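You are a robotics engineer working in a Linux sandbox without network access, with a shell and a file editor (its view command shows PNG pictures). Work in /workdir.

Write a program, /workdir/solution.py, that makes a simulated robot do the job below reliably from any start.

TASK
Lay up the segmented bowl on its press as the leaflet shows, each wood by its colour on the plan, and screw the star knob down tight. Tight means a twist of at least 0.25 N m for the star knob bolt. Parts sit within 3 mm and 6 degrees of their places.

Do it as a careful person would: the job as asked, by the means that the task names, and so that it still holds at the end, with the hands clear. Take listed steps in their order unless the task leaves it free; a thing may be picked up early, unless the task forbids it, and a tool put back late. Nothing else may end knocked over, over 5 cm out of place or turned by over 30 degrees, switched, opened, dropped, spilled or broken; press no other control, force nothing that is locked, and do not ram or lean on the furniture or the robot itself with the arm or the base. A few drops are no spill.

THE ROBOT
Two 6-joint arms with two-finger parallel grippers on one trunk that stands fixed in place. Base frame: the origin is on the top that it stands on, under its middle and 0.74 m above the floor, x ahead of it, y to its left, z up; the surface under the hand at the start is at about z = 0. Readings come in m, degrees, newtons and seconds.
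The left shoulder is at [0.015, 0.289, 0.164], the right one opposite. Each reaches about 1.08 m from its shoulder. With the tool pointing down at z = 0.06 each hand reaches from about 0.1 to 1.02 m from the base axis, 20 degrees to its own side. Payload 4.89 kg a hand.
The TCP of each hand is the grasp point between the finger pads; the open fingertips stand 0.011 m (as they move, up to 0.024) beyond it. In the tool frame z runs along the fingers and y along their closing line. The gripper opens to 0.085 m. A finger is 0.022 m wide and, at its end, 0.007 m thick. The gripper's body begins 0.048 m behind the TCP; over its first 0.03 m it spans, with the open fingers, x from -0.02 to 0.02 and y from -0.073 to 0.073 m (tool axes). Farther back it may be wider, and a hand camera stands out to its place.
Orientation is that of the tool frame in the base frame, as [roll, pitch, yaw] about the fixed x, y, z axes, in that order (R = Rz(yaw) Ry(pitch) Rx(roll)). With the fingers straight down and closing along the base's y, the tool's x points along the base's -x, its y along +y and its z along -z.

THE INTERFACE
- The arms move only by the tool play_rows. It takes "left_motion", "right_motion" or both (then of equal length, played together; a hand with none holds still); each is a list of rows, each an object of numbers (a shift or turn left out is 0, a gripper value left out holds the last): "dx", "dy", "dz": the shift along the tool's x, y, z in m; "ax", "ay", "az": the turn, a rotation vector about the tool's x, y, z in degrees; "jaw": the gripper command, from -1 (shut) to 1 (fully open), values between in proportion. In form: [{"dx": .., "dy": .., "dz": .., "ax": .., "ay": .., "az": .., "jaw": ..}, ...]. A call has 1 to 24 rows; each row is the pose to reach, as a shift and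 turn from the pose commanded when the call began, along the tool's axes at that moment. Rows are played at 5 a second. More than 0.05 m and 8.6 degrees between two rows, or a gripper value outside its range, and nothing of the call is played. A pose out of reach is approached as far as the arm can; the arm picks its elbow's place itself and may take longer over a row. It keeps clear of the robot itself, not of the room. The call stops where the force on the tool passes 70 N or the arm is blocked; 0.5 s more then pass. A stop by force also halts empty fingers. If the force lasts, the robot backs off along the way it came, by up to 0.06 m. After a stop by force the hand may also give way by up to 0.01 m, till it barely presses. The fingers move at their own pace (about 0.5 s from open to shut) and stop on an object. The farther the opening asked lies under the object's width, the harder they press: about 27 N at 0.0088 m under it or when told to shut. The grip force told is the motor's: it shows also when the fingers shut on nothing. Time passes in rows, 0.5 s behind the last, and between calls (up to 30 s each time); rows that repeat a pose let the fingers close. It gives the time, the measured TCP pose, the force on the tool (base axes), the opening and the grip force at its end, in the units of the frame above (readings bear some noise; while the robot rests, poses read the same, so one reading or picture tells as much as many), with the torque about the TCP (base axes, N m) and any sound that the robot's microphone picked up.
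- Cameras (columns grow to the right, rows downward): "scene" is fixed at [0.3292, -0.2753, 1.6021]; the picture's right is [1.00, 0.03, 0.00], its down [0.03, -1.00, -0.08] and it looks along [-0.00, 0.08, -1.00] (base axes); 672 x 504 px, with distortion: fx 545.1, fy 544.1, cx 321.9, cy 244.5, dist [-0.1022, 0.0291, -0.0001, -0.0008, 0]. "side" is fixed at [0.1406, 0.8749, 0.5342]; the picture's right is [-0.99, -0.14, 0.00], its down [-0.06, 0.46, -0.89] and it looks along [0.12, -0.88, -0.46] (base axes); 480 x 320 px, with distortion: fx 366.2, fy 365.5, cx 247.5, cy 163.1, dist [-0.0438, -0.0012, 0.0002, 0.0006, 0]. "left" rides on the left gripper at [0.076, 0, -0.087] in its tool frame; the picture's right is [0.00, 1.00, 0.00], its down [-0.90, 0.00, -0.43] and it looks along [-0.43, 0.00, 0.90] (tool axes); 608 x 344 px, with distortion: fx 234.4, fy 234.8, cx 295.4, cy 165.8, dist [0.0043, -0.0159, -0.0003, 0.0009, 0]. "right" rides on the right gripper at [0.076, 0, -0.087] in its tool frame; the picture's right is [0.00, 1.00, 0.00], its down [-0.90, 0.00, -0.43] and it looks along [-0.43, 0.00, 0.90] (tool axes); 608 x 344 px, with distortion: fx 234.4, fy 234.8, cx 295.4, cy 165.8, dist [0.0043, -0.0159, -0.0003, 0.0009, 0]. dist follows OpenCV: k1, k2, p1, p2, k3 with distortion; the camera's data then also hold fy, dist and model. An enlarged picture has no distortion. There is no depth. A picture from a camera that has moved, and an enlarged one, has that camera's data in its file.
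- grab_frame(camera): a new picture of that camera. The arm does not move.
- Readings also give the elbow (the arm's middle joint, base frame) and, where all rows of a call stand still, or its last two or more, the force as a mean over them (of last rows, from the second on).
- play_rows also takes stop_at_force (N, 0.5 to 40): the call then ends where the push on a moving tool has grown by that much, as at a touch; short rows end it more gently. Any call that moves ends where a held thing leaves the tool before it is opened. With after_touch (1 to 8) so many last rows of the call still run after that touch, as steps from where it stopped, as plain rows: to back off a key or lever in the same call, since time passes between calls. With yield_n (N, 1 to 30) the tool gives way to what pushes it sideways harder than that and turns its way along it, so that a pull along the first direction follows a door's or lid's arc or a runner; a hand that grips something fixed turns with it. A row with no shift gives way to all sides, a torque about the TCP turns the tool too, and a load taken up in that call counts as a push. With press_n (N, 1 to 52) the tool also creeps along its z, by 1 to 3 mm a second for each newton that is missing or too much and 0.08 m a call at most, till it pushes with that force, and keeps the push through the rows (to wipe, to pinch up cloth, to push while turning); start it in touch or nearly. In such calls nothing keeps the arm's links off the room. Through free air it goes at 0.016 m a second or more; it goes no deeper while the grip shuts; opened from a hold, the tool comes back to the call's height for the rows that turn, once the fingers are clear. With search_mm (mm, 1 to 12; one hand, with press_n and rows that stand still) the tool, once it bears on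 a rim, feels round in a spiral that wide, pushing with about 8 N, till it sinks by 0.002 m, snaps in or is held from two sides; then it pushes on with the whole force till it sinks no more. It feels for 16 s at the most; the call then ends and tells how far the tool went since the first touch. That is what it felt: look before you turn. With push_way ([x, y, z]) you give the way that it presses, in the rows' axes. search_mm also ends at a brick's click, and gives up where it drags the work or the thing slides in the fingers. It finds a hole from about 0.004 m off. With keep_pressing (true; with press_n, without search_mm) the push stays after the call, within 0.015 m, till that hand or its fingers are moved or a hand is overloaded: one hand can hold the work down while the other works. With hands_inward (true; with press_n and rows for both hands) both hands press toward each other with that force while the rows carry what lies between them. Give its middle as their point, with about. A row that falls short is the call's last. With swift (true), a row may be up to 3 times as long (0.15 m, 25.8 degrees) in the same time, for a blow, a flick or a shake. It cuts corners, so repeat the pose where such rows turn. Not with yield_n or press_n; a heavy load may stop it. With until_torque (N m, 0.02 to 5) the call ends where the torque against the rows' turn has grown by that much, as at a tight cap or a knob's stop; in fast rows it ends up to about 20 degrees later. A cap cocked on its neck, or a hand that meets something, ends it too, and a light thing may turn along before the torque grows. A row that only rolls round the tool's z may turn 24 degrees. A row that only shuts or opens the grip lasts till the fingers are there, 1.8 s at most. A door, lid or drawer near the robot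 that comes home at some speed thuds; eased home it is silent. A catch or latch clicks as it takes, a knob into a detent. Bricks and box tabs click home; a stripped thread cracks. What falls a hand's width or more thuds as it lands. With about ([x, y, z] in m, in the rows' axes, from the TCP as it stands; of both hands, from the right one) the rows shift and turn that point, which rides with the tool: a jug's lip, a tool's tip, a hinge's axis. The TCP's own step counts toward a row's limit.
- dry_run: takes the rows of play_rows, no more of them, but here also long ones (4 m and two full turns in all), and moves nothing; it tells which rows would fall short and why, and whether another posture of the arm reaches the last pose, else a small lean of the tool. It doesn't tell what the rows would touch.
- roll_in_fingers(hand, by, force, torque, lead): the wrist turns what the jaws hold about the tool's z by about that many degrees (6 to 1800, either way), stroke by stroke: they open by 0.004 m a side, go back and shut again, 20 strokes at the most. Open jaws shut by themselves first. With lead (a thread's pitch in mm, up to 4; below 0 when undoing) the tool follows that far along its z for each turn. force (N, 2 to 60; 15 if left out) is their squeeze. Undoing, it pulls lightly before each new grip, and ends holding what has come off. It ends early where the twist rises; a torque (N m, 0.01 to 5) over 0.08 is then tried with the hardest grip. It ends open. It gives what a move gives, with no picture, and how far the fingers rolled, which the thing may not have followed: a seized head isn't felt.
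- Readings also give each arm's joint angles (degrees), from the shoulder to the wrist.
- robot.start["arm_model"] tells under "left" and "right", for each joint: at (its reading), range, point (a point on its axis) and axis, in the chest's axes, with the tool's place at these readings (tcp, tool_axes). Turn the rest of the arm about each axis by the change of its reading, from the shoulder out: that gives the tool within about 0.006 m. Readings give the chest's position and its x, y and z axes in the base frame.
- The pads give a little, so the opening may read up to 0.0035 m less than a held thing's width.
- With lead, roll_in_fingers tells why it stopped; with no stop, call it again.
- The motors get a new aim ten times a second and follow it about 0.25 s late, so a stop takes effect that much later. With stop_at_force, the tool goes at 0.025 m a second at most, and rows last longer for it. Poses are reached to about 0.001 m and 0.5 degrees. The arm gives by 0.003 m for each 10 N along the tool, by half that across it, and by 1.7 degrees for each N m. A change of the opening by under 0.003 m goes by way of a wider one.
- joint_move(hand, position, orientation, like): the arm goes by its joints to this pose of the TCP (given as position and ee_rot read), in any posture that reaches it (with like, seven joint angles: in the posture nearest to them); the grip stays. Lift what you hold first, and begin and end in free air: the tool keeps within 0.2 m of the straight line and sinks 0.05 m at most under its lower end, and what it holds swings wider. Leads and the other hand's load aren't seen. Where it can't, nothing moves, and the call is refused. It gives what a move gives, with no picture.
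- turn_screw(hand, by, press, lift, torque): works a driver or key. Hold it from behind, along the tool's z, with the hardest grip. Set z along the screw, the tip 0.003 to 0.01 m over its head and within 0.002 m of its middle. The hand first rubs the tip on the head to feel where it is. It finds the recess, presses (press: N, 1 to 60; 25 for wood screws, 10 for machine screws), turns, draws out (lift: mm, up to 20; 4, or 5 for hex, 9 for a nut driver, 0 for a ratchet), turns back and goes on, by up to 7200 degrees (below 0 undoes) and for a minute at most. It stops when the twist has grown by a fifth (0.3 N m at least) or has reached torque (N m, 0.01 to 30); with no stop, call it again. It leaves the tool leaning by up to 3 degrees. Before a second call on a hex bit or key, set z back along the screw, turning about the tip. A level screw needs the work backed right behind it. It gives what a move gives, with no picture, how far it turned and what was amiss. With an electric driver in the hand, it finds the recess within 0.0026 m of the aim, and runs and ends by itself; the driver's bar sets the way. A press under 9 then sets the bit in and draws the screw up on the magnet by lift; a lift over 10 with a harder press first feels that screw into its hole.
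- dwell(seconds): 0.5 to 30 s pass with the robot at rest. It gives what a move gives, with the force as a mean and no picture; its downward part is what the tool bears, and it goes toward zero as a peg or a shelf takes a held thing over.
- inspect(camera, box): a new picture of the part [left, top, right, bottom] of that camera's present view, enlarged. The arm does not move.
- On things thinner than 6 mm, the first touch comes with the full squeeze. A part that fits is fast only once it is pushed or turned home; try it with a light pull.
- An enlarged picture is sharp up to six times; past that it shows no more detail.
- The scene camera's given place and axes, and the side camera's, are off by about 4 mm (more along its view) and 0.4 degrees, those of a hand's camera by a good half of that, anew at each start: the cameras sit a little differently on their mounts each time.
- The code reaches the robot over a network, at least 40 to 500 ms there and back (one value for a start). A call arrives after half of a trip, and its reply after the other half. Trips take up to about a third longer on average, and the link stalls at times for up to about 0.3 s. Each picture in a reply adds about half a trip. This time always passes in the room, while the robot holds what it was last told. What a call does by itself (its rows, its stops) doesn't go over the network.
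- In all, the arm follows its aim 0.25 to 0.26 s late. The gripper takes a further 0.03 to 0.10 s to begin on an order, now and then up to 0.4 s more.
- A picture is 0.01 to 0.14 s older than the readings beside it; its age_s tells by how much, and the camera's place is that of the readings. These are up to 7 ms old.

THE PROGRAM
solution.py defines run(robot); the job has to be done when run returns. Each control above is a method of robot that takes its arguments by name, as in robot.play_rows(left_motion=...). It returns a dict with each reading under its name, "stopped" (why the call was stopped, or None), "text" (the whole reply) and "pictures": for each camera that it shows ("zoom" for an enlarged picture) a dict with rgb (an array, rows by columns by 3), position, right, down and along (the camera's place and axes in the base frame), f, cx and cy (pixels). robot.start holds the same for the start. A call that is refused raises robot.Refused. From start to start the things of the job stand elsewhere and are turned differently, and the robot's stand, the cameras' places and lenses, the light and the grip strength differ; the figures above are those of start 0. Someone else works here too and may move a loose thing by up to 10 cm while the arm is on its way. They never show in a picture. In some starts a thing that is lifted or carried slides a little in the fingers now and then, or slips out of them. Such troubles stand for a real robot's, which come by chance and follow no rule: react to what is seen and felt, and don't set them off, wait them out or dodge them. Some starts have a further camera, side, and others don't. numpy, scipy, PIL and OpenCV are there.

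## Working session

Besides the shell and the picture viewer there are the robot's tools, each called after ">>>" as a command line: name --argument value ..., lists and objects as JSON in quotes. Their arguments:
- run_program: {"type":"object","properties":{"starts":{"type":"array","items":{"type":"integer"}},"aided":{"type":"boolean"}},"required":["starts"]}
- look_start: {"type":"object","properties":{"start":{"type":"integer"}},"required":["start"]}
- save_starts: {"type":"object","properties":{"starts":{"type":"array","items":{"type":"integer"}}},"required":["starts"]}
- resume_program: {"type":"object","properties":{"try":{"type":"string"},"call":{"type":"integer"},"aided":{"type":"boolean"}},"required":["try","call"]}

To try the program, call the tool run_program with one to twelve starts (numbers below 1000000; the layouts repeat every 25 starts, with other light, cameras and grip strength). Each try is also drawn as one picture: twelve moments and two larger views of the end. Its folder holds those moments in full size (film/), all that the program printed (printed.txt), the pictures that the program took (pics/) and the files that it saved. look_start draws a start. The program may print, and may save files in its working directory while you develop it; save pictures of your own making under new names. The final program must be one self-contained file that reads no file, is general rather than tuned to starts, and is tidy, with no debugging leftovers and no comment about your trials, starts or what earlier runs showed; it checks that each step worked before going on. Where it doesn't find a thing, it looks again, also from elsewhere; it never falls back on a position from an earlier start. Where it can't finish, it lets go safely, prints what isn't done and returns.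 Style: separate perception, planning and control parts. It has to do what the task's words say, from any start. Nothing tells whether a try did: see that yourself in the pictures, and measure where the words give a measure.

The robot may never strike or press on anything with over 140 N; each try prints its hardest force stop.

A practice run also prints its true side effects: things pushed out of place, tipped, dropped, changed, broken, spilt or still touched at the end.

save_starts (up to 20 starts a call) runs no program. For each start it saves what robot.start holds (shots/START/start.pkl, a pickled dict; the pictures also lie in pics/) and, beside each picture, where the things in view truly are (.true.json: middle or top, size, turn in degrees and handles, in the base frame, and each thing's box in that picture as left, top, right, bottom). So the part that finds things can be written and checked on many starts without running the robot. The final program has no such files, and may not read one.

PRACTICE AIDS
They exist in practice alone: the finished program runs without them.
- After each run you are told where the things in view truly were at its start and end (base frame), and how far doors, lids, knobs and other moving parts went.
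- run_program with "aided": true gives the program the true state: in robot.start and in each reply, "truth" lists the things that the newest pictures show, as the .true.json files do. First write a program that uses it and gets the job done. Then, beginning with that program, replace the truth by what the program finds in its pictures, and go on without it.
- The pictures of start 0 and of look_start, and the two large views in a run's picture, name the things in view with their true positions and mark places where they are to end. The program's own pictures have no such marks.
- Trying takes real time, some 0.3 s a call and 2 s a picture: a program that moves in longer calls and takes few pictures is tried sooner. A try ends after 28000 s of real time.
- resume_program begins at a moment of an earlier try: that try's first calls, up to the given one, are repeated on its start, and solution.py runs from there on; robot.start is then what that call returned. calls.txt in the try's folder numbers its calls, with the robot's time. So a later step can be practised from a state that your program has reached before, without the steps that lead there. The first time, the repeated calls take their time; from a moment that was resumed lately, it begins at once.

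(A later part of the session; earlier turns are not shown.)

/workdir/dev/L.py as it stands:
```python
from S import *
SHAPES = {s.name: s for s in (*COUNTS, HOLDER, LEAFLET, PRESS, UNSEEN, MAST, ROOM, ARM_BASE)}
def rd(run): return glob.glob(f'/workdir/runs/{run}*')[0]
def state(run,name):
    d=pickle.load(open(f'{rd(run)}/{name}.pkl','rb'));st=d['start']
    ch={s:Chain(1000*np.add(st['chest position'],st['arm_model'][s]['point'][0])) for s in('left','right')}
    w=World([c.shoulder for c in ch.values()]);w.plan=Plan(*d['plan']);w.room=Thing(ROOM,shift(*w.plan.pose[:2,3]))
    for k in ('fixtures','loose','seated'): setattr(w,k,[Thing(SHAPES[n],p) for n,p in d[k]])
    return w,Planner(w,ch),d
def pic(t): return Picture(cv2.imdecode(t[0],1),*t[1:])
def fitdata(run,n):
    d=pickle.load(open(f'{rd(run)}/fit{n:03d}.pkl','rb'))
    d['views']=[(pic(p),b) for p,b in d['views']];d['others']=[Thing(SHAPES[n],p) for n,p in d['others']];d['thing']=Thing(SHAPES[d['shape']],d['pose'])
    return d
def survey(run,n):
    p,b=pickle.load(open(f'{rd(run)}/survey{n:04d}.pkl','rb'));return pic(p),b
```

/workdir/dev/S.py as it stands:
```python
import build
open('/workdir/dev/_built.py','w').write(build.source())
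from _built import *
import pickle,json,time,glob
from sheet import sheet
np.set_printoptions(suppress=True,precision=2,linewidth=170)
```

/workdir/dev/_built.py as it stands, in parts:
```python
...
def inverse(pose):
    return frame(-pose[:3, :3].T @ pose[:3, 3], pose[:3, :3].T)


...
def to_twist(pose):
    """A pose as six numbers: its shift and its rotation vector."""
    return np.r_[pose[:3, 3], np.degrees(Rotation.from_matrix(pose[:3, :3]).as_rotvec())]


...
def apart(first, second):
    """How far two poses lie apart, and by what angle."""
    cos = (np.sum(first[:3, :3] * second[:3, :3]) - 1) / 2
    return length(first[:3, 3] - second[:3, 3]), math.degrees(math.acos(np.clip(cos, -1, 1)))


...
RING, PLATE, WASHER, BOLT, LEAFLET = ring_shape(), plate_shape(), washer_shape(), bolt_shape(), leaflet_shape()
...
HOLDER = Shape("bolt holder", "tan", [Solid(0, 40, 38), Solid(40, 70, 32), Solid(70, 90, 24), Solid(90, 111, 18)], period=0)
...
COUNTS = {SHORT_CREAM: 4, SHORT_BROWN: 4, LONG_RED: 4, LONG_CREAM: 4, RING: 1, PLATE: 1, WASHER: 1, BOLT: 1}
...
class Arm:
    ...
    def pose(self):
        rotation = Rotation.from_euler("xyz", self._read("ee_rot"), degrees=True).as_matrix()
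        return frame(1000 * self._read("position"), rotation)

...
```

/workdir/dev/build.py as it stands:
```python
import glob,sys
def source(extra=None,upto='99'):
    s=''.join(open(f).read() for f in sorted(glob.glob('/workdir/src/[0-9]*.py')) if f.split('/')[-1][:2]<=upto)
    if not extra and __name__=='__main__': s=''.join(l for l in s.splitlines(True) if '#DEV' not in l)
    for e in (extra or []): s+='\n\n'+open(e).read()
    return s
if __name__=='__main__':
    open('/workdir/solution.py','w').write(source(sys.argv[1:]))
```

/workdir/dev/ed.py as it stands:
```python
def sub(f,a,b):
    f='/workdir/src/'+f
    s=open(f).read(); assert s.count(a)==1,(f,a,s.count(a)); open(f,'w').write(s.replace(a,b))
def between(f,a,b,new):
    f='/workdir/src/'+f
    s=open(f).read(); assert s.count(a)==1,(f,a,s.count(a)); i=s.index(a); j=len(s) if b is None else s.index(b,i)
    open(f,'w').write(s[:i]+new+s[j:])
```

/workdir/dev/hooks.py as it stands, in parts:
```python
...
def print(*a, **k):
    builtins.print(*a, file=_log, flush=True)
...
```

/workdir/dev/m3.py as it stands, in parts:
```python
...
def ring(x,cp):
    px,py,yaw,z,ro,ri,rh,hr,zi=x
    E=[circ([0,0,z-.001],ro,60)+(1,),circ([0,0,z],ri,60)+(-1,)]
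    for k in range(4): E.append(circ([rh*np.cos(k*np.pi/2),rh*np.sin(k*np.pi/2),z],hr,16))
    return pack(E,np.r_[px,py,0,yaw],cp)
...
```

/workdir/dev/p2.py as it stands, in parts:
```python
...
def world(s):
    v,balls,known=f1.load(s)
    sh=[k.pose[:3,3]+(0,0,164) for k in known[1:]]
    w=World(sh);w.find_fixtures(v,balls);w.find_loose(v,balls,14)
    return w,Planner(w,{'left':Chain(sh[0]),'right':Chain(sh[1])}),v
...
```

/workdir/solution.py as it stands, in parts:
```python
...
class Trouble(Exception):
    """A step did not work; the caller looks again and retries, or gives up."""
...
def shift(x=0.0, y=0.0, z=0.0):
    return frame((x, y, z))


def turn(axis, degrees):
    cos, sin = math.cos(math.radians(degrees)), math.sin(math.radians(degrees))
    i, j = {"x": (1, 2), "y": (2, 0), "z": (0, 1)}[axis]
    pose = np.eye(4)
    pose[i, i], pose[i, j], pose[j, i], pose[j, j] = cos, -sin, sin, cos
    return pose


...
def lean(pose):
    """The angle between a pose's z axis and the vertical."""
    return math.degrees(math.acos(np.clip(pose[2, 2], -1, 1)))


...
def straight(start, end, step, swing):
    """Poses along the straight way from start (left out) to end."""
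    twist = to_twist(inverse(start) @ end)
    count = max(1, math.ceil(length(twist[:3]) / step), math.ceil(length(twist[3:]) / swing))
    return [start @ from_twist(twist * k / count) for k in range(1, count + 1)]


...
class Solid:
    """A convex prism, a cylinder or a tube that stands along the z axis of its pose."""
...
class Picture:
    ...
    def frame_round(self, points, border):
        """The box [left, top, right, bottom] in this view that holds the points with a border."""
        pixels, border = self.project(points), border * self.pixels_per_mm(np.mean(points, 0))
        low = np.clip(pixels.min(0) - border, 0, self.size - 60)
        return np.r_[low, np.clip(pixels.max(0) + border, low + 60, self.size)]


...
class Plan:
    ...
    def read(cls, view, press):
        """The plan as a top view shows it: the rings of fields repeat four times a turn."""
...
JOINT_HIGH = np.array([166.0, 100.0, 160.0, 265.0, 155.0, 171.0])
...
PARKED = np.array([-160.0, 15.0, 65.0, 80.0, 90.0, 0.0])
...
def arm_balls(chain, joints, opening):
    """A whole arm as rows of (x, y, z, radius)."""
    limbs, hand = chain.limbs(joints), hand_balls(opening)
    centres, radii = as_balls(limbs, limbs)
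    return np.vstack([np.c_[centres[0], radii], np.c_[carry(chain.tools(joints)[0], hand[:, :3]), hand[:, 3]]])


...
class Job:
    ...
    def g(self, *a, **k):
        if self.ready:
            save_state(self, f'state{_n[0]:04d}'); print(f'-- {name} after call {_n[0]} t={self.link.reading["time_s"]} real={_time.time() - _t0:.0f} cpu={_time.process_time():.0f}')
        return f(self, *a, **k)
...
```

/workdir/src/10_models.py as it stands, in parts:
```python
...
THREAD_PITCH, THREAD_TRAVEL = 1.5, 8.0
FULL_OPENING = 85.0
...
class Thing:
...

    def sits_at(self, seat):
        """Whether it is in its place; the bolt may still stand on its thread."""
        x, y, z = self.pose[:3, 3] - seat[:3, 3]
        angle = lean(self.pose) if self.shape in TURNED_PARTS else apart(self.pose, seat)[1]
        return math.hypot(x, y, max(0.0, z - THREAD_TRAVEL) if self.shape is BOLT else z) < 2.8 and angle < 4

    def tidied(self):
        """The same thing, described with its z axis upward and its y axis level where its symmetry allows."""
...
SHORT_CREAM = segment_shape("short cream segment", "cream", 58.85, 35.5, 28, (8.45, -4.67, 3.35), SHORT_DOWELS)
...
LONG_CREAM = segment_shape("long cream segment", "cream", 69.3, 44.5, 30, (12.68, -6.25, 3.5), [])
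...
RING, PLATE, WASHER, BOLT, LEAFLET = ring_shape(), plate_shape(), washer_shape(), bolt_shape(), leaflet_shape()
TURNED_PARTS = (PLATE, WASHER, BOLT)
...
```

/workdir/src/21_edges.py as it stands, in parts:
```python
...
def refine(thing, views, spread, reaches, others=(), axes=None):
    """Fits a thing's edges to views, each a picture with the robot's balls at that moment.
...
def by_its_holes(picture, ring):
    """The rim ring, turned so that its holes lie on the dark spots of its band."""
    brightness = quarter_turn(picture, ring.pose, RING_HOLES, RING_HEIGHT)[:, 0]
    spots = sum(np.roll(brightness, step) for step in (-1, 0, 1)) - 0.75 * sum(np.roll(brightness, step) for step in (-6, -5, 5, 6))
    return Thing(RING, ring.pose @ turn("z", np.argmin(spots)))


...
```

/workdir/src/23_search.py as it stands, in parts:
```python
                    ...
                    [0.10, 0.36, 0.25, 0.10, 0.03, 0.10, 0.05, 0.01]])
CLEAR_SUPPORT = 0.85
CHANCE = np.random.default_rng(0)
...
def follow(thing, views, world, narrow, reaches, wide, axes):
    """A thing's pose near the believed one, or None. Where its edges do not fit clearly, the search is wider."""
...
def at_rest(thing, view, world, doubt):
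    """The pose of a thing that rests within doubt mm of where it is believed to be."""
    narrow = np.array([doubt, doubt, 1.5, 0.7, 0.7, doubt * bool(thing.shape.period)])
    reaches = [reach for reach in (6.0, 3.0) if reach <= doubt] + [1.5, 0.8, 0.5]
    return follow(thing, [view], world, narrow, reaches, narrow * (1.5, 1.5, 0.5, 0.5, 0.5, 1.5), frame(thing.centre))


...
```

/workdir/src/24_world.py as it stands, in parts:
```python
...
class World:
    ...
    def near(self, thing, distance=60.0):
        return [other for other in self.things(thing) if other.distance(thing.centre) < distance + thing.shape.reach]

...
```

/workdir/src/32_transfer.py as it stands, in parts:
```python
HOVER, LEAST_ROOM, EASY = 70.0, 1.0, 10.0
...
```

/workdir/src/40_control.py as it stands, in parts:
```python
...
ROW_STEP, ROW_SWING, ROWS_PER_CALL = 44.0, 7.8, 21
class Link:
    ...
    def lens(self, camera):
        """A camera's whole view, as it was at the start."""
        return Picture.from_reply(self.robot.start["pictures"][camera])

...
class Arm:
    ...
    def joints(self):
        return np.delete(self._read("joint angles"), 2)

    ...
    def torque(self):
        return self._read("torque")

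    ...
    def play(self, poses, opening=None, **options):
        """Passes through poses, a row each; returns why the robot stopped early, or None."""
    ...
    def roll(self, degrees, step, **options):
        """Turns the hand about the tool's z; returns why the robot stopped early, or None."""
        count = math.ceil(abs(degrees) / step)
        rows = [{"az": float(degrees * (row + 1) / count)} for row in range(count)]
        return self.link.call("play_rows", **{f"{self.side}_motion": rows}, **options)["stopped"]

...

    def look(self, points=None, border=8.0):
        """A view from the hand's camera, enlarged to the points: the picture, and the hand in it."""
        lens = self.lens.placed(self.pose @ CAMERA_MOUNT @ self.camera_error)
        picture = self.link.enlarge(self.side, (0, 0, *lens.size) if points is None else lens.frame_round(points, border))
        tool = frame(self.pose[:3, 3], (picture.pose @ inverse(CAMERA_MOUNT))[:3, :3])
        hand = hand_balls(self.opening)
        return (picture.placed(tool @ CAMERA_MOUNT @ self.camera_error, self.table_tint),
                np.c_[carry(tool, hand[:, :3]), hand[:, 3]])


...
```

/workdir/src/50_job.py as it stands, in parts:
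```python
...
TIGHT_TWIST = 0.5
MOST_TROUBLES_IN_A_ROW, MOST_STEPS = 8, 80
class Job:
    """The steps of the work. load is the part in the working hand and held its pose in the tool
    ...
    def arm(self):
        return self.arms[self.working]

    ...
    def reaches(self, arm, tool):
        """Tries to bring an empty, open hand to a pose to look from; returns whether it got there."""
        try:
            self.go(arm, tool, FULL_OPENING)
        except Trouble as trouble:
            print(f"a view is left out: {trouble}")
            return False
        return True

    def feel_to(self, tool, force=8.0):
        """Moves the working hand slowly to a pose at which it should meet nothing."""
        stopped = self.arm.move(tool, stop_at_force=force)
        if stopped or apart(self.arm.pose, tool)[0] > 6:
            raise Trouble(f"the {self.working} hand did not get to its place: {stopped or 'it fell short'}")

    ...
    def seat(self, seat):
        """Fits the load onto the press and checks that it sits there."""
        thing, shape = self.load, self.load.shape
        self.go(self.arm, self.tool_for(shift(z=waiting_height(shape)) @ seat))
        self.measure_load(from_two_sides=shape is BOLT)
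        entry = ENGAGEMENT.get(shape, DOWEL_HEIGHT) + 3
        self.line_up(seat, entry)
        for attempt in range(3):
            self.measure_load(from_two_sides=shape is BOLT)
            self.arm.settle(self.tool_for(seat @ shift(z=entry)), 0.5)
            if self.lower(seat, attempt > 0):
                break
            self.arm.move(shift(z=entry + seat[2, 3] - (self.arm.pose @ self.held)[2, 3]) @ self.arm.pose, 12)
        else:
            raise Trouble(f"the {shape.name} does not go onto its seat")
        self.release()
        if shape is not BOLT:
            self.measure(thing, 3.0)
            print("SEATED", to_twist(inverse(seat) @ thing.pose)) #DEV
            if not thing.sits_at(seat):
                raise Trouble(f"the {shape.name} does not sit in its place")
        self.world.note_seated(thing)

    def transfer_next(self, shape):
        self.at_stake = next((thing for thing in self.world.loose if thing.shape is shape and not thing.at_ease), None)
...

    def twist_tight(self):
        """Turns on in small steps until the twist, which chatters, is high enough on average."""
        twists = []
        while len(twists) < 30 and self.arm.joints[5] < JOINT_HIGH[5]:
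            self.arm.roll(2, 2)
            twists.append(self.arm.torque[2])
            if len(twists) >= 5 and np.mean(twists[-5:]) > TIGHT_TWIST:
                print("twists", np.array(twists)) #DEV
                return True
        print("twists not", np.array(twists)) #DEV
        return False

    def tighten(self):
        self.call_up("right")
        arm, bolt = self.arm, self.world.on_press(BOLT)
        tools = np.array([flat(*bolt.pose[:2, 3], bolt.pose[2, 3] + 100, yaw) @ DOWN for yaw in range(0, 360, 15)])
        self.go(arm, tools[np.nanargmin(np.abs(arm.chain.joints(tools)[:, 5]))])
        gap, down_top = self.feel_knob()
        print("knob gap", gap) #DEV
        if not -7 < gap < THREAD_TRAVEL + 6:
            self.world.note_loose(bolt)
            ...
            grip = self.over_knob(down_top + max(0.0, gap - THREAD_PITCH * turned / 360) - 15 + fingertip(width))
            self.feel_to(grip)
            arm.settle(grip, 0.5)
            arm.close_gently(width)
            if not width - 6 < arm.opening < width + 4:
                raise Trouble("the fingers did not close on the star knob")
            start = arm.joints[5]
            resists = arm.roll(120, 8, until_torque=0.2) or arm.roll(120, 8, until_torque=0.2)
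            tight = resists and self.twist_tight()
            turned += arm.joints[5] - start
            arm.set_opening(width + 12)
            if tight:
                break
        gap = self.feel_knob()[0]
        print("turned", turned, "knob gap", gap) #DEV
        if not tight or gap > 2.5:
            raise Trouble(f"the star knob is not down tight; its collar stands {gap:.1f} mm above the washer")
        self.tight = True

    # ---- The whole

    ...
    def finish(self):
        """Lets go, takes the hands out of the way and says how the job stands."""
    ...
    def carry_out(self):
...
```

```bash
cd /workdir/dev; cat > e.py <<'E'
from ed import *
sub('23_search.py','CLEAR_SUPPORT = 0.85','CLEAR_SUPPORT = 0.92')
E
python e.py; cat > q30.py <<'E'
from L import *
import re,os
w,pl,d=state('026_start84','state0779')
t=next(t for t in w.loose if t.shape is WASHER)
for k in range(3):
    t.pose=fitdata('026_start84',34)['pose']
    for n,doubt in((34,6.0),(35,1.5)):
        t.pose=at_rest(t,fitdata('026_start84',n)['views'][0],w,doubt); print(n,t.pose[:3,3])
# all fits with a support between 0.85 and 0.92
for f in sorted(glob.glob('/workdir/runs/02[35]_start*/log.txt')):
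    run=f.split('/')[-2]; st=None; skip=False
    for l in open(f):
        if m:=re.match(r'-- (\w+) after call (\d+)',l): st=f'state{int(m[2]):04d}'; skip=m[1]!='transfer_next'
        m=re.match(r'\s+fit(\d+) call\d+ (.*?) sup (\S+) (.*)moved',l)
        if m and not skip and not m[4].strip() and 0.85<=float(m[3])<0.92:
            fd=fitdata(run,int(m[1])); w=state(run,st)[0]
            w.loose=[o for o in fd['others'] if o.shape in COUNTS or o.shape is HOLDER]; w.seated=[]
            hand=fd['spread'][1]==0.8
            wide=(14,1,14,4,30,2) if hand else fd['spread']*(1.5,1.5,.5,.5,.5,1.5)
            p=follow(fd['thing'],fd['views'],w,fd['spread'],fd['reaches'],wide,fd['axes'])
            a=apart(p,fd['out'])
            print(run,m[1],m[2],m[3],'hand' if hand else 'rest',np.round(to_twist(inverse(fd['out'])@p),1) if a[0]>0.01 else 'same')
E
OMP_NUM_THREADS=1 timeout 560 python q30.py > o1.txt; head -6 o1.txt; grep -c same o1.txt; tail -n +7 o1.txt | grep -v same
```

```text
34 [ 113.59 -229.56    0.47]
35 [ 113.96 -229.49    0.64]
34 [ 113.59 -229.56    0.48]
35 [ 113.96 -229.49    0.63]
34 [ 113.5  -229.54    0.51]
35 [ 113.91 -229.45    0.6 ]
213
```

```bash
cd /workdir; cat src/20_picture.py; sed -n '140,$p' src/21_edges.py; cat src/22_finder.py src/30_kinematics.py
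```

```text
# ======================================================================================
# Perception
# ======================================================================================

class Picture:
    """A picture without distortion; its pose has x to the right, y downward and z along the view.

    table_tint is how its camera sees the bare table, once that is known.
    """

    def __init__(self, rgb, pose, focal, centre, table_tint=None):
        self.rgb, self.pose, self.focal, self.centre = rgb, pose, focal, np.asarray(centre, float)
        self.size = np.array(rgb.shape[1::-1])
        self.table_tint = table_tint

    @classmethod
    def from_reply(cls, data):
        left, _, right = np.linalg.svd(np.array([data["right"], data["down"], data["along"]], float).T)
        pose = frame(1000 * np.asarray(data["position"], float), left @ right)
        return cls(np.asarray(data["rgb"]), pose, float(data["f"]), (data["cx"], data["cy"]))

    def placed(self, pose, table_tint=None):
        return Picture(self.rgb, pose, self.focal, self.centre, self.table_tint if table_tint is None else table_tint)

    @property
    def eye(self):
        return self.pose[:3, 3]

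    @property
    def pixels(self):
        return np.dstack(np.meshgrid(*map(np.arange, self.size)))

    @cached_property
    def smooth(self):
        return cv2.GaussianBlur(self.rgb.astype(np.float32), (0, 0), 0.7)

    @property
    def tints(self):
        """ln(red / green), ln(blue / green) and ln(green) of each pixel."""
        logs = np.log(self.smooth + 4)
        return np.dstack([logs[..., 0] - logs[..., 1], logs[..., 2] - logs[..., 1], logs[..., 1]])

    def project(self, points):
        local = (points - self.eye) @ self.pose[:3, :3]
        return self.centre + self.focal * local[..., :2] / np.maximum(local[..., 2:], 1.0)

    def on_level(self, pixels, height):
        """The points at a height that pixels show."""
        pixels = (np.asarray(pixels, float) - self.centre) / self.focal
        rays = np.concatenate([pixels, np.ones_like(pixels[..., :1])], -1) @ self.pose[:3, :3].T
        return self.eye + rays * (height - self.eye[2]) / rays[..., 2:]

    def holds(self, pixels, border=0.0):
        return np.all((pixels >= border) & (pixels <= self.size - 1 - border), -1)

    def pixels_per_mm(self, point):
        return self.focal / max((point - self.eye) @ self.pose[:3, 2], 1.0)

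    def frame_round(self, points, border):
        """The box [left, top, right, bottom] in this view that holds the points with a border."""
        pixels, border = self.project(points), border * self.pixels_per_mm(np.mean(points, 0))
        low = np.clip(pixels.min(0) - border, 0, self.size - 60)
        return np.r_[low, np.clip(pixels.max(0) + border, low + 60, self.size)]


def top_view(pictures, x_range, y_range, scale):
    """Pictures from one place, redrawn as one view straight down, scale pixels to the mm of table.

    What none of them shows is black.
    """
    eye = pictures[0].eye
    size = int((x_range[1] - x_range[0]) * scale), int((y_range[1] - y_range[0]) * scale)
    view = Picture(np.zeros((size[1], size[0], 3), np.uint8), frame(eye, np.diag([1.0, -1, -1])), scale * eye[2],
                   (scale * (eye[0] - x_range[0]), scale * (y_range[1] - eye[1])))
    points = view.on_level(view.pixels, 0.0)
    for picture in pictures:
        pixels = picture.project(points).astype(np.float32)
        shown = picture.holds(pixels, 2)
        view.rgb[shown] = np.maximum(cv2.remap(picture.rgb, pixels, None, cv2.INTER_LINEAR)[shown], 1)
    return view

@dataclass
class Plan:
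    """The plan on the press. Its frame has a white inner field at 0 degrees; red_at is -22.5 or 22.5."""
    pose: np.ndarray
    red_at: float

    @classmethod
    def read(cls, view, press):
        """The plan as a top view shows it: the rings of fields repeat four times a turn."""
        def phase(fields, weights):
            colours = quarter_turn(view, press.pose, np.mean(fields), PLAN_HEIGHT)
            return math.degrees(np.angle(colours @ weights @ np.exp(4j * np.radians(np.arange(90))))) / 4

        white, red = phase(INNER_FIELDS, (0, 1, 0)), phase(OUTER_FIELDS, (1, -1, 0))
        return cls(press.pose @ turn("z", white), 22.5 if (red - white) % 90 < 45 else -22.5)

    def seats(self, shape):
        """The poses in which a segment or the rim ring may sit."""
        first = {SHORT_CREAM: 0.0, SHORT_BROWN: 45.0, LONG_CREAM: -self.red_at}.get(shape, self.red_at)
        layer = 2 if shape is RING else int(shape in (LONG_RED, LONG_CREAM))
        place = shift(0, (SHORT_RADIUS, LONG_RADIUS, 0)[layer], DISC_HEIGHT + layer * SEGMENT_HEIGHT)
        return [self.pose @ turn("z", first + 90 * k - 90) @ place for k in range(4)]

    def fields(self):
        """Each kind of field: its colour, its inner and outer radius, and where the first of its four lies."""
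        return [("white", *INNER_FIELDS, 0.0), ("brown", *INNER_FIELDS, 45.0),
                ("white", *OUTER_FIELDS, -self.red_at), ("red", *OUTER_FIELDS, self.red_at)]

    def coloured(self, picture):
        """Each kind of field's colour, with the pixels of a picture that look towards it."""
        local = carry(inverse(self.pose), picture.on_level(picture.pixels, PLAN_HEIGHT))
        radius, angle = length(local[..., :2]), np.degrees(np.arctan2(local[..., 1], local[..., 0]))
        return [(colour, (radius > inner) & (radius < outer) & (np.abs((angle - middle + 45) % 90 - 45) < HALF_FIELD))
                for colour, inner, outer, middle in self.fields()]

    def edges(self):
        """The borders of the fields, each run with the field on its left, and the contrast there."""
        edges, contrast, centre = [], [], PLAN_HEIGHT * UP
        for (colour, inner, outer, middle), k in itertools.product(self.fields(), range(4)):
            wider = -0.7 if colour == "white" else 0.0
            low, high = middle + 90 * k - HALF_FIELD, middle + 90 * k + HALF_FIELD
            sides = [centre + np.outer(ends, heading(way)) + wider * heading(way + aside)
                     for ends, way, aside in (((inner, outer), low, -90), ((outer, inner), high, 90))]
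            border = np.vstack([circle(centre, outer + wider, 12, low + 1, high - 1),
                                circle(centre, inner - wider, 12, low + 1, high - 1) * (1, 1, 1, -1, -1, -1),
                                *(line(*side) for side in sides)])
            edges.append(border)
            contrast += [(0, 0, 1) if colour == "white" else (0, -1, 0)] * len(border)
        edges = np.vstack(edges)
        outside_disc = length(edges[:, :2]) > 80
        return edges[outside_disc], np.array(contrast, float)[outside_disc]


def fit_plan(plan, views, things, camera_spread, reaches):
    """Fits the plan to views, and with it the error of the camera's mounting.

    Returns the plan, that error, and the share of the fields' borders that the pictures bear out.
    """
    edges, contrast = plan.edges()
    spread = np.r_[20, 20, 1.5 * any(camera_spread), 0, 0, 10, camera_spread]
    values = np.zeros(12)

    def errors(trial):
        pose, error = plan.pose @ from_twist(trial[:6]), from_twist(trial[6:])
        return np.concatenate([np.sum((picture.placed(picture.pose @ error).project(carry(pose, points)) - pixels)
                                      * across, 1) for picture, points, pixels, across in matches])

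    for reach in reaches:
        pose, matches, count = plan.pose @ from_twist(values[:6]), [], 0
        for picture, balls in views:
            moved = picture.placed(picture.pose @ from_twist(values[6:]))
            points = carry(pose, edges[:, :3])
            seen = moved.holds(moved.project(points), 6) & in_sight(points, moved.eye, things, balls)
            if seen.any():
                width = max(2.0, reach * moved.pixels_per_mm(pose[:3, 3]))
                pixels, across, good = find_edges(moved, pose, edges[seen], width, contrast[seen])
                matches.append((picture, edges[seen][good, :3], pixels[good], across[good]))
                count += seen.sum()
        if sum(len(match[1]) for match in matches) < 60:
            return plan, np.eye(4), 0.0
        values = solve(errors, values, spread)
    support = np.sum(np.abs(errors(values)) < 1) / count
    return Plan(plan.pose @ from_twist(values[:6]), plan.red_at), from_twist(values[6:]), support


# the tints of each colour, less the table's
COLOURS = {
    "table": [(0.0, 0.0, 0.0), (0.0, -0.03, -0.7)],
    "grey": [(0.38, -0.02, 0.5), (0.34, -0.05, -0.9), (0.14, -0.03, -1.6)],
    "cream": [(0.5, -0.26, 0.3), (0.45, -0.16, 1.0)],
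    "tan": [(0.62, -0.45, 0.0)],
    "orange": [(0.84, -0.7, 0.0), (0.82, -0.55, 0.0)],
    "brown": [(0.74, -0.29, -0.7)],
    "red": [(1.3, -0.35, -0.6)],
}


def colour_labels(picture):
    """For each pixel, which of the job's colours it has."""
    tints, weights = picture.tints - picture.table_tint, np.array([1, 1, 0.15], np.float32)
    return np.argmin([np.min([np.sum(((tints - np.float32(tint)) * weights) ** 2, -1) for tint in tones], 0)
                      for tones in COLOURS.values()], 0)


def grown(mask, pixels):
    size = 2 * round(pixels) + 1
    return cv2.dilate(mask.astype(np.uint8), cv2.getStructuringElement(cv2.MORPH_ELLIPSE, (size, size))) > 0


def hull_of_largest(mask):
    """The convex hull of a mask's largest patch."""
    patches, _ = cv2.findContours(mask.astype(np.uint8), cv2.RETR_EXTERNAL, cv2.CHAIN_APPROX_SIMPLE)
    hull = np.zeros(mask.shape, np.uint8)
    if patches:
        cv2.fillConvexPoly(hull, cv2.convexHull(max(patches, key=cv2.contourArea)), 1)
    return hull > 0


def silhouette(picture, thing, corner=(0, 0), size=None):
    """The pixels that a thing covers, in the whole picture or in a window of it."""
    def filled(points):
        local = (carry(thing.pose, points) - picture.eye) @ picture.pose[:3, 2]
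        pixels = picture.project(carry(thing.pose, points[local > 20])) - corner
        mask = np.zeros(tuple(picture.size if size is None else size)[::-1], np.uint8)
        if len(pixels) > 2:
            cv2.fillConvexPoly(mask, cv2.convexHull(np.round(16 * pixels).astype(np.int32)), 1, shift=4)
        return mask > 0

    covered = False
    for solid in thing.shape.solids:
        part = filled(solid.corners)
        if solid.bore:
            ends = [carry(solid.pose, circle((0, 0, z), solid.bore, 36)[:, :3]) for z in (solid.bottom, solid.top)]
            part &= ~(filled(ends[0]) & filled(ends[1]))
        covered = covered | part
    return covered


def robot_silhouette(picture, balls):
    mask = np.zeros(picture.rgb.shape[:2], np.uint8)
    for *centre, radius in balls:
        if (centre - picture.eye) @ picture.pose[:3, 2] > 1.3 * radius:
            rim = np.array(centre) + radius * heading(np.arange(0, 360, 30)) @ facing(picture.eye - centre).T
            cv2.fillConvexPoly(mask, cv2.convexHull(np.round(picture.project(rim)).astype(np.int32)), 1)
    return mask > 0


class Finder:
    """Finds things on the table by their colour and silhouette, in a top view of 1 pixel to the mm."""

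    def __init__(self, view, balls, fixtures, doubt, bounds):
        """Searches within bounds. The robot's balls and the fixtures are left out, with a border of doubt mm."""
        self.view = view
        places = view.on_level(view.pixels, 0.0)[..., :2]
        table = np.all((places > bounds[0]) & (places < bounds[1]), -1) & view.rgb.any(-1)
        robot = np.any([robot_silhouette(view, balls), *(silhouette(view, thing) for thing in fixtures)], 0)
        view.table_tint = np.median(view.tints[table & ~robot], 0)
        labels = colour_labels(view)
        self.colours = {name: (labels == index) & view.rgb.any(-1) for index, name in enumerate(COLOURS)}
        overexposed = view.smooth[..., :2].min(-1) > 235
        self.colours["cream"] |= overexposed & self.colours["grey"]
        self.colours["mixed"] = ~self.colours["table"]
        table &= hull_of_largest(self.colours["table"] & ~grown(robot, doubt) & table)
        table &= grown(~robot, doubt + 8)
        self.open = table & ~(grown(robot, doubt) & (self.colours["grey"] | robot & self.colours["table"]))

    def account_for(self, thing, doubt=3.0):
        """Takes a thing's pixels out of the search."""
        covered = silhouette(self.view, thing)
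        covered |= grown(covered, doubt) & ~self.colours["table"]
        self.open &= ~covered | (self.colours["grey"] if thing.shape is HOLDER else False)

    def _evidence(self, shape):
        """1 where a pixel speaks for the shape, -1 where it speaks against it."""
        return np.select([~self.open, self.colours[shape.colour], self.colours["table"]], [0, 1, -1], 0.25).astype(np.float32)

    def _template(self, shape, place, yaw):
        """A thing at rest with its heart over a place, its picture, and where the picture's corner lies."""
        heart = carry(shape.rests[0], shape.heart)
        thing = Thing(shape, flat(*place[:2], 0, yaw) @ shift(-heart[0], -heart[1]) @ shape.rests[0])
        pixels = self.view.project(thing.corners)
        corner = np.floor(pixels.min(0) - 6).astype(int)
        return thing, silhouette(self.view, thing, corner, np.ceil(pixels.max(0) + 7).astype(int) - corner), corner

    def _promise(self, shape):
        """For each pixel, how much its surroundings look like the shape's heart."""
        span = round(shape.reach + 20)
        place = self.view.on_level(self.view.size / 2, 0.0)
        kernel = 0.0
        for yaw in np.arange(0, max(shape.period, 1), 30):
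            thing = self._template(shape, place, yaw)[0]
            corner = np.round(self.view.project(carry(thing.pose, shape.heart))) - span
            kernel += silhouette(self.view, thing, corner, (2 * span + 1,) * 2)
        kernel = kernel.astype(np.float32) ** 3
        return cv2.filter2D(self._evidence(shape), -1, kernel / kernel.sum(), borderType=cv2.BORDER_CONSTANT)

    def _slide(self, shape, evidence, place, yaw, reach):
        """The best fit of one silhouette within reach of a place: score, place, yaw and thing."""
        thing, mask, corner = self._template(shape, place, yaw)
        border = grown(mask, 4) & ~grown(mask, 1)
        offset = np.float32([[1, 0, reach - corner[0]], [0, 1, reach - corner[1]]])
        window = cv2.warpAffine(evidence, offset, (mask.shape[1] + 2 * reach, mask.shape[0] + 2 * reach))
        inside, spill = (cv2.matchTemplate(values, np.float32(part / part.sum()), cv2.TM_CCORR)
                         for values, part in ((window, mask), (np.maximum(window, 0), border)))
        _, score, _, best = cv2.minMaxLoc(inside - 0.6 * spill)
        step = np.array([best[0] - reach, reach - best[1], 0]) / self.view.pixels_per_mm(thing.centre)
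        return score, place + step, yaw, Thing(shape, frame(step) @ thing.pose)

    def _match(self, shape, pixel):
        """The pose near a pixel in which the shape fits best, and its score."""
        evidence, reach = self._evidence(shape), round(8 + shape.reach / 4)
        place = self.view.on_level(pixel, carry(shape.rests[0], shape.heart)[2])
        yaws = range(-40, 41, 10) if shape is LEAFLET else range(0, 360, 10) if shape.period == 360 else [0]
        _, place, yaw, _ = max((self._slide(shape, evidence, place, yaw, reach) for yaw in yaws), key=first_item)
        score, _, _, thing = max((self._slide(shape, evidence, place, yaw + more, 8) for more in range(-6, 7, 2)),
                                 key=first_item)
        return score, thing

    def find(self, shapes, most=1, least_score=0.4):
        """Up to so many things of shapes that share a colour, the clearest first."""
        promise, found = self._promise(shapes[0]), []
        for _ in range(most + 5):
            _, peak, _, pixel = cv2.minMaxLoc(promise)
            if peak < 0.05:
                break
            cv2.circle(promise, pixel, round(0.5 * shapes[0].reach), -1.0, -1)
            score, thing = max((self._match(shape, pixel) for shape in shapes), key=first_item)
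            if score > least_score:
                found.append((score, thing))
                promise[silhouette(self.view, thing)] = -1
        kept = []
        for score, thing in sorted(found, key=first_item, reverse=True):
            if len(kept) < most and all(other.distance(thing.centre) > 0 for other in kept):
                thing.score = score #DEV
                kept.append(thing)
                self.account_for(thing)
        return kept


# ======================================================================================
# Planning
# ======================================================================================

JOINT_LOW = np.array([-166.0, -60.0, 12.0, -60.0, 25.0, -171.0])
JOINT_HIGH = np.array([166.0, 100.0, 160.0, 265.0, 155.0, 171.0])
UPPER_ARM, FOREARM, WRIST_OFFSET, WRIST_DROP, TOOL_LENGTH = 425.0, 392.0, 134.0, 100.0, 242.0
SHOULDER_OFFSET = 138.0
MIRROR = np.diag([1.0, -1.0, 1.0, 1.0])


class Chain:
    """The kinematics of one arm; the left one is the right one's mirror image."""

    def __init__(self, shoulder):
        self.mirror = MIRROR if shoulder[1] > 0 else np.eye(4)
        self.shoulder = np.asarray(shoulder, float)
        self.origin = carry(self.mirror, shoulder)

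    def _links(self, joints):
        pan, lift, bend, nod, yaw, roll = np.radians(np.atleast_2d(joints)).T[..., None]
        ahead = np.c_[np.cos(pan), np.sin(pan), 0 * pan]
        side = np.c_[-np.sin(pan), np.cos(pan), 0 * pan]

        def pitched(angle):
            return np.sin(angle) * ahead + np.cos(angle) * UP

        normal, drop = pitched(lift + bend - nod), pitched(lift + bend - nod + np.pi / 2)
        along = np.cos(yaw) * side - np.sin(yaw) * normal
        elbow = self.origin + UPPER_ARM * pitched(lift)
        wrist = elbow + FOREARM * pitched(lift + bend)
        hinge = wrist + WRIST_OFFSET * side + WRIST_DROP * drop
        x_axis = -drop * np.cos(roll) - np.cross(along, drop) * np.sin(roll)
        tool = np.tile(np.eye(4), (len(pan), 1, 1))
        tool[:, :3] = np.stack([x_axis, np.cross(along, x_axis), along, hinge + TOOL_LENGTH * along], -1)
        return side, drop, along, elbow, wrist, hinge, self.mirror @ tool @ self.mirror

    def tools(self, joints):
        return self._links(joints)[-1]

    def joints(self, tools):
        """The joint angles for tool poses, elbow up; rows of NaN where out of reach."""
        tools = self.mirror @ np.reshape(tools, (-1, 4, 4)) @ self.mirror
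        x_axis, along = tools[:, :3, 0], tools[:, :3, 2]
        hinge = tools[:, :3, 3] - TOOL_LENGTH * along - self.origin
        with np.errstate(invalid="ignore", divide="ignore"):
            pan = np.arctan2(hinge[:, 1], hinge[:, 0]) - np.arcsin(WRIST_OFFSET / length(hinge[:, :2]))
            ahead = heading(np.degrees(pan))
            side = np.cross(UP, ahead)
            yaw = np.arccos(np.sum(along * side, 1))
            normal = (np.cos(yaw)[:, None] * side - along) / np.sin(yaw)[:, None]
            drop = np.cross(side, normal)
            wrist = hinge - WRIST_DROP * drop
            out, up = np.sum(wrist * ahead, 1), wrist[:, 2]
            bend = np.arccos((out**2 + up**2 - UPPER_ARM**2 - FOREARM**2) / (2 * UPPER_ARM * FOREARM))
            lift = np.arctan2(out, up) - np.arctan2(FOREARM * np.sin(bend), UPPER_ARM + FOREARM * np.cos(bend))
            nod = lift + bend - np.arctan2(np.sum(normal * ahead, 1), normal[:, 2])
            roll = np.arctan2(-np.sum(x_axis * np.cross(along, drop), 1), -np.sum(x_axis * drop, 1))
            joints = np.degrees(np.c_[pan, lift, bend, nod, yaw, roll])
            joints = JOINT_LOW + (joints - JOINT_LOW) % 360
            joints[~np.all(joints <= JOINT_HIGH, 1)] = np.nan
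        return joints

    def limbs(self, joints):
        """Each limb as (centres, radius) of a row of balls, for every row of joint angles."""
        side, drop, along, elbow, wrist, hinge, _ = self._links(joints)
        origin = np.broadcast_to(self.origin, side.shape)
        out = SHOULDER_OFFSET * side
        capsules = {
            "shoulder": (origin, origin + out + 15 * side, 66, 4),
            "upper arm": (origin + out + (elbow - origin) / 8, elbow + out, 58, 8),
            "elbow": (elbow + out + 15 * side, elbow, 64, 4),
            "forearm": (elbow + 7 * side, wrist + 7 * side, 47, 10),
            "wrist 1": (wrist - 12 * side, wrist + WRIST_OFFSET * side, 45, 5),
            "wrist 2": (hinge - (WRIST_DROP + 12) * drop, hinge, 44, 4),
            "wrist 3": (hinge - 20 * along, hinge + 80 * along, 43, 4),
        }
        return {name: (carry(self.mirror, spaced(start, end, count).swapaxes(0, 1)), radius)
                for name, (start, end, radius, count) in capsules.items()}
```

```bash
cd /workdir/dev; python build.py; python - <<'E'
import ast,re,collections
s=open('/workdir/solution.py').read();t=ast.parse(s)
words=collections.Counter()
for n in ast.walk(t):
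    if isinstance(n,ast.Name) and isinstance(n.ctx,ast.Load): words[n.id]+=1
    if isinstance(n,ast.Attribute) and isinstance(n.ctx,ast.Load): words[n.attr]+=1
for n in ast.walk(t):
    if isinstance(n,(ast.FunctionDef,ast.ClassDef)) and not words[n.name] and not n.name.startswith('__'): print('unused def',n.name)
    if isinstance(n,ast.Name) and isinstance(n.ctx,ast.Store) and not words[n.id] and n.id!='_': print('unused name',n.id,n.lineno)
    if isinstance(n,ast.Attribute) and isinstance(n.ctx,ast.Store) and not words[n.attr]: print('unused attr',n.attr,n.lineno)
    if isinstance(n,ast.alias) and not words[n.name.split('.')[0]] and not words[n.asname or '']: print('unused import',n.name)
    if isinstance(n,ast.FunctionDef):
        used={x.id for x in ast.walk(n) if isinstance(x,ast.Name) and isinstance(x.ctx,ast.Load)}
        for a in n.args.args:
            if a.arg not in used and a.arg not in('self','cls'): print('unused arg',n.name,a.arg)
        for x in ast.walk(n):
            if isinstance(x,ast.Name) and isinstance(x.ctx,ast.Store) and x.id not in used and x.id!='_': print('unused local',n.name,x.id)
for i,l in enumerate(s.splitlines(),1):
    if len(l)>120: print(i,len(l),l.strip()[:150])
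print(len(s.splitlines()))
E
grep -n "#" /workdir/solution.py | grep -v "=====\|# ----"
```

```text
unused def run
209 125 finger += [(x, 12 + (half + 2) * share, tip * share - 62 + 22 * share, 8) for x in (-12, 0, 12) for share in (0.2, 0.55)]
403 128 return Shape("star knob bolt", "grey", solids, np.vstack(edges), rods, grips, [lying], heart=(0, 0, 15), least_support=0.54)
424 124 HOLDER = Shape("bolt holder", "tan", [Solid(0, 40, 38), Solid(40, 70, 32), Solid(70, 90, 24), Solid(90, 111, 18)], period=0)
655 132 spots = sum(np.roll(brightness, step) for step in (-1, 0, 1)) - 0.75 * sum(np.roll(brightness, step) for step in (-6, -5, 5, 6))
833 126 return np.select([~self.open, self.colours[shape.colour], self.colours["table"]], [0, 1, -1], 0.25).astype(np.float32)
1055 122 fit, borne_out = refine(by_its_holes(views[0][0], fit.tidied()), views, (2,) * 6, (1.5, 0.8), world.near(fit))
1066 121 SEARCH_ORDER = ((PLATE,), (RING,), (HOLDER,), (SHORT_BROWN,), (LONG_RED,), (SHORT_CREAM, LONG_CREAM), (BOLT,), (WASHER,))
1491 123 other_arm = arm_balls(next(chain for name, chain in self.chains.items() if name != side), PARKED, FULL_OPENING)
1807 122 picture = self.link.enlarge(self.side, (0, 0, *lens.size) if points is None else lens.frame_round(points, border))
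2050 123 if arm.play(straight(tool, lifted, 12, ROW_SWING) + straight(lifted, lifted @ shift(z=10 - HOVER), 30, ROW_SWING)):
2287
28:# Geometry
168:# Models: the parts, the fixtures and the hand
334:    # The ends are only held at their outer edges; on their slopes the pads would slide off.
429:# The press stands in the middle of the bench, and the room is given in a level frame at the press.
440:# Perception
639:    # Of two edges close beside each other, as at a bevel, a picture may show only one.
744:# the tints of each colour, less the table's
897:# how often each colour is seen as each colour; then come the plan's white fields and, as a row, anything else
1240:# Planning
1321:# the robot itself keeps about this far from the other arm, from the bases and from its own upper arm
1393:        # Those limits are only roughly known, so a pose just within them counts as tight, not as barred.
1397:        # The shoulder only turns on the spot, so any room at all is enough for it.
1663:# Control
1826:# The job
1829:# yaw and tilt of the tool, and its distance from the middle of the plan
1831:# how far above its seat each part first engages; the bolt's thread keeps it above its own
1833:# places of the table at which a hand's camera looks for a missing part
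```

```bash
cd /workdir/dev; cat > e.py <<'E'
from ed import *
sub('10_models.py','''    finger += [(x, 12 + (half + 2) * share, tip * share - 62 + 22 * share, 8) for x in (-12, 0, 12) for share in (0.2, 0.55)]
''','''    finger += [(x, 12 + (half + 2) * share, (tip + 22) * share - 62, 8) for x in (-12, 0, 12) for share in (0.2, 0.55)]
''')
sub('10_models.py','''rods, grips, [lying], heart=(0, 0, 15), least_support=0.54)''','''rods, grips, [lying], heart=(0, 0, 15),
                 least_support=0.54)''')
sub('10_models.py','''Solid(70, 90, 24), Solid(90, 111, 18)], period=0)''','''Solid(70, 90, 24), Solid(90, 111, 18)],
               period=0)''')
sub('10_models.py','''    def sits_at(self, seat):
        """Whether it is in its place; the bolt may still stand on its thread."""
        x, y, z = self.pose[:3, 3] - seat[:3, 3]
        angle = lean(self.pose) if self.shape in TURNED_PARTS else apart(self.pose, seat)[1]
        return math.hypot(x, y, max(0.0, z - THREAD_TRAVEL) if self.shape is BOLT else z) < 2.8 and angle < 4
''','''    def offset_from(self, seat):
        """How far it is from a seat, and by what angle; the bolt may still stand on its thread."""
        x, y, z = self.pose[:3, 3] - seat[:3, 3]
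        angle = lean(self.pose) if self.shape in TURNED_PARTS else apart(self.pose, seat)[1]
        return math.hypot(x, y, max(0.0, z - THREAD_TRAVEL) if self.shape is BOLT else z), angle

    def sits_at(self, seat):
        distance, angle = self.offset_from(seat)
        return distance < 2.8 and angle < 4
''')
sub('21_edges.py','''    spots = sum(np.roll(brightness, step) for step in (-1, 0, 1)) - 0.75 * sum(np.roll(brightness, step) for step in (-6, -5, 5, 6))
    return Thing(RING, ring.pose @ turn("z", np.argmin(spots)))
''','''    within, beside = (np.mean([np.roll(brightness, step) for step in steps], 0)
                      for steps in ((-1, 0, 1), (-6, -5, 5, 6)))
    return Thing(RING, ring.pose @ turn("z", np.argmin(within - beside)))
''')
sub('22_finder.py','''        return np.select([~self.open, self.colours[shape.colour], self.colours["table"]], [0, 1, -1], 0.25).astype(np.float32)
''','''        cases = [~self.open, self.colours[shape.colour], self.colours["table"]]
        return np.select(cases, [0, 1, -1], 0.25).astype(np.float32)
''')
sub('23_search.py','''            fit, borne_out = refine(by_its_holes(views[0][0], fit.tidied()), views, (2,) * 6, (1.5, 0.8), world.near(fit))
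''','''            fit = by_its_holes(views[0][0], fit.tidied())
            fit, borne_out = refine(fit, views, (2,) * 6, (1.5, 0.8), world.near(fit))
''')
sub('24_world.py','''(SHORT_CREAM, LONG_CREAM), (BOLT,), (WASHER,))''','''(SHORT_CREAM, LONG_CREAM),
                (BOLT,), (WASHER,))''')
sub('32_transfer.py','''            other_arm = arm_balls(next(chain for name, chain in self.chains.items() if name != side), PARKED, FULL_OPENING)
''','''            other_chain = next(chain for name, chain in self.chains.items() if name != side)
            other_arm = arm_balls(other_chain, PARKED, FULL_OPENING)
''')
sub('40_control.py','''    def look(self, points=None, border=8.0):''','''    def look(self, points, border):''')
sub('40_control.py','''(0, 0, *lens.size) if points is None else lens.frame_round(points, border))''','''lens.frame_round(points, border))''')
sub('50_job.py','''        if arm.play(straight(tool, lifted, 12, ROW_SWING) + straight(lifted, lifted @ shift(z=10 - HOVER), 30, ROW_SWING)):
''','''        drawn_back = lifted @ shift(z=10 - HOVER)
        if arm.play(straight(tool, lifted, 12, ROW_SWING) + straight(lifted, drawn_back, 30, ROW_SWING)):
''')
sub('50_job.py','''                raise Trouble(f"the {shape.name} does not sit in its place")
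''','''                raise Trouble(f"the {shape.name} does not sit in its place")
            distance, angle = thing.offset_from(seat)
            print(f"seated: {shape.name}, {distance:.1f} mm and {angle:.1f} degrees from its place")
''')
between('50_job.py','    def twist_tight(self):','    def tighten(self):','''    def twist_tight(self):
        """Turns on in small steps until the twist, which chatters, is high enough on average; returns it, or 0."""
        twists = []
        while len(twists) < 30 and self.arm.joints[5] < JOINT_HIGH[5]:
            self.arm.roll(2, 2)
            twists.append(self.arm.torque[2])
            if len(twists) >= 5 and np.mean(twists[-5:]) > TIGHT_TWIST:
                print("twists", np.array(twists)) #DEV
                return np.mean(twists[-5:])
        print("twists not", np.array(twists)) #DEV
        return 0.0

''')
sub('50_job.py','''            tight = resists and self.twist_tight()
''','''            twist = self.twist_tight() if resists else 0.0
''')
sub('50_job.py','''            if tight:
                break
''','''            if twist:
                break
''')
sub('50_job.py','''        if not tight or gap > 2.5:
''','''        if not twist or gap > 2.5:
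''')
sub('50_job.py','''above the washer")
        self.tight = True
''','''above the washer")
        print(f"tightened: star knob, by {turned:.0f} degrees to a twist of {twist:.2f} N m")
        self.tight = True
''')
sub('50_job.py','''            except Trouble as trouble:
                print(f"trouble: {trouble}")
                troubles += 1
            if self.tight or troubles > MOST_TROUBLES_IN_A_ROW:
                break
        self.finish()


def run(robot):
    Job(robot).carry_out()''','''            except (Trouble, ValueError, cv2.error) as trouble:  # a fit that breaks down is a trouble too
                print(f"trouble: {trouble}")
                troubles += 1
            if self.tight or troubles > MOST_TROUBLES_IN_A_ROW:
                break


def run(robot):
    job = Job(robot)
    try:
        job.carry_out()
    finally:
        job.finish()''')
E
python e.py; python build.py; awk 'length>120' ../solution.py; grep -n "\.look(" ../solution.py; grep -c DEV ../solution.py; python - <<'E'
import sys;sys.path.insert(0,'/workdir')
import solution as s
print(len(s.BOLT.grips), sum(g.exact for g in s.BOLT.grips))
E
cat p5.py | head -40
```

```text
1932:                views.append(arm.look(circle(middle, PRESS_RADIUS, 16)[:, :3], 20))
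1965:                yield self.arm.look(place[None], border)[0], self.balls
2013:        pose = at_rest(thing, self.arm.look(thing.corners, doubt + 6), self.world, doubt)
2029:                views.append((helper.look(self.load.corners, 20)[0], self.balls))
2039:        pose = in_hand(thing, [*views, self.arm.look(thing.corners, 14)], self.world, tool)
0
1160 100
# offline: plan the whole job with all routes
from L import *
import sys
for s in sys.argv[1:]:
    w,P,v=state(s,sorted(glob.glob(rd(s)+'/state0*'))[0][-13:-4]);t0=time.time();out=[];Q={k:PARKED for k in P.chains};side=None
    def go(sd,goal,opening=85,load=None,held=None,name=''):
        ch=P.chains[sd];j=goal if goal.ndim==1 else ch.joints(goal)[0];o='left' if sd=='right' else 'right'
        t=time.time();r=P.space(sd,opening,load,held,arm_balls(P.chains[o],Q[o],60)).route(Q[sd],j)
        if r is None: out.append(f'NOROUTE({sd} {name})')
        elif time.time()-t>1.5: out.append(f'slow({sd} {name} {time.time()-t:.0f})')
        if r is not None and load is not None:
            sp=P.space(sd,opening,load,held);T=ch.tools(sp.sweep(r));L_=length(np.diff(T[:,:3,3],axis=0)).sum()
        Q[sd]=j
    middle=w.plan.pose[:3,3]+PLAN_HEIGHT*UP
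    for sd in P.chains:
        tools=np.array([frame(middle)@turn("z",yaw)@turn("y",tilt)@DOWN@shift(z=-d) for yaw,tilt,d in CALIBRATION_VIEWS])
        tools=tools[P.space(sd,85).room_along(tools)>TRAVEL_MARGIN]
        for t in tools[np.argsort(P.chains[sd].joints(tools)[:,5])]: go(sd,t,name='cal')
        go(sd,PARKED,name='park')
    while w.unseated() and len(out)<40:
        shape=w.unseated()[0]
        try: tr,final=P.next_transfer(shape,side)
        except Trouble as e: out.append(str(e));break
        if side and side!=tr.side: go(side,PARKED,40,name='park')
        side=tr.side;th=tr.thing;tool=th.pose@tr.grip.tool
        out.append(f"{side[0]}{tr.cost:.0f}"+('' if final else f"[{th.shape.name} w{tr.grip.width:.0f}]"))
        go(side,tool@shift(z=-HOVER),tr.opening,name='hover');Q[side]=P.chains[side].joints(shift(z=10)@tool@shift(z=10-HOVER))[0]
        th.pose=shift(z=waiting_height(shape) if final else 45)@tr.target
        go(side,th.pose@tr.grip.tool,tr.grip.width,th,inverse(tr.grip.tool),name='carry')
        if final and shape is BOLT:
            h='left' if side=='right' else 'right';tool=th.pose@tr.grip.tool
            t1=time.time();T=list(itertools.islice(P.crosswise(h,th.centre,tool[:3,1],arm_balls(P.chains[side],Q[side],50)),1))
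            out.append(f'side {abs(unit((T[0]@CAMERA_MOUNT)[:3,3]-th.centre)@tool[:3,1]):.2f} {time.time()-t1:.0f}s' if T else 'NOSIDE')
        th.pose=tr.target;Q[side]=P.chains[side].joints(th.pose@tr.grip.tool@shift(z=-HOVER))[0]
        if final:w.note_seated(th)
    go(side,PARKED,name='end')
    print(s,round(time.time()-t0),[x.name for x in w.missing()],' '.join(out),flush=True)
```

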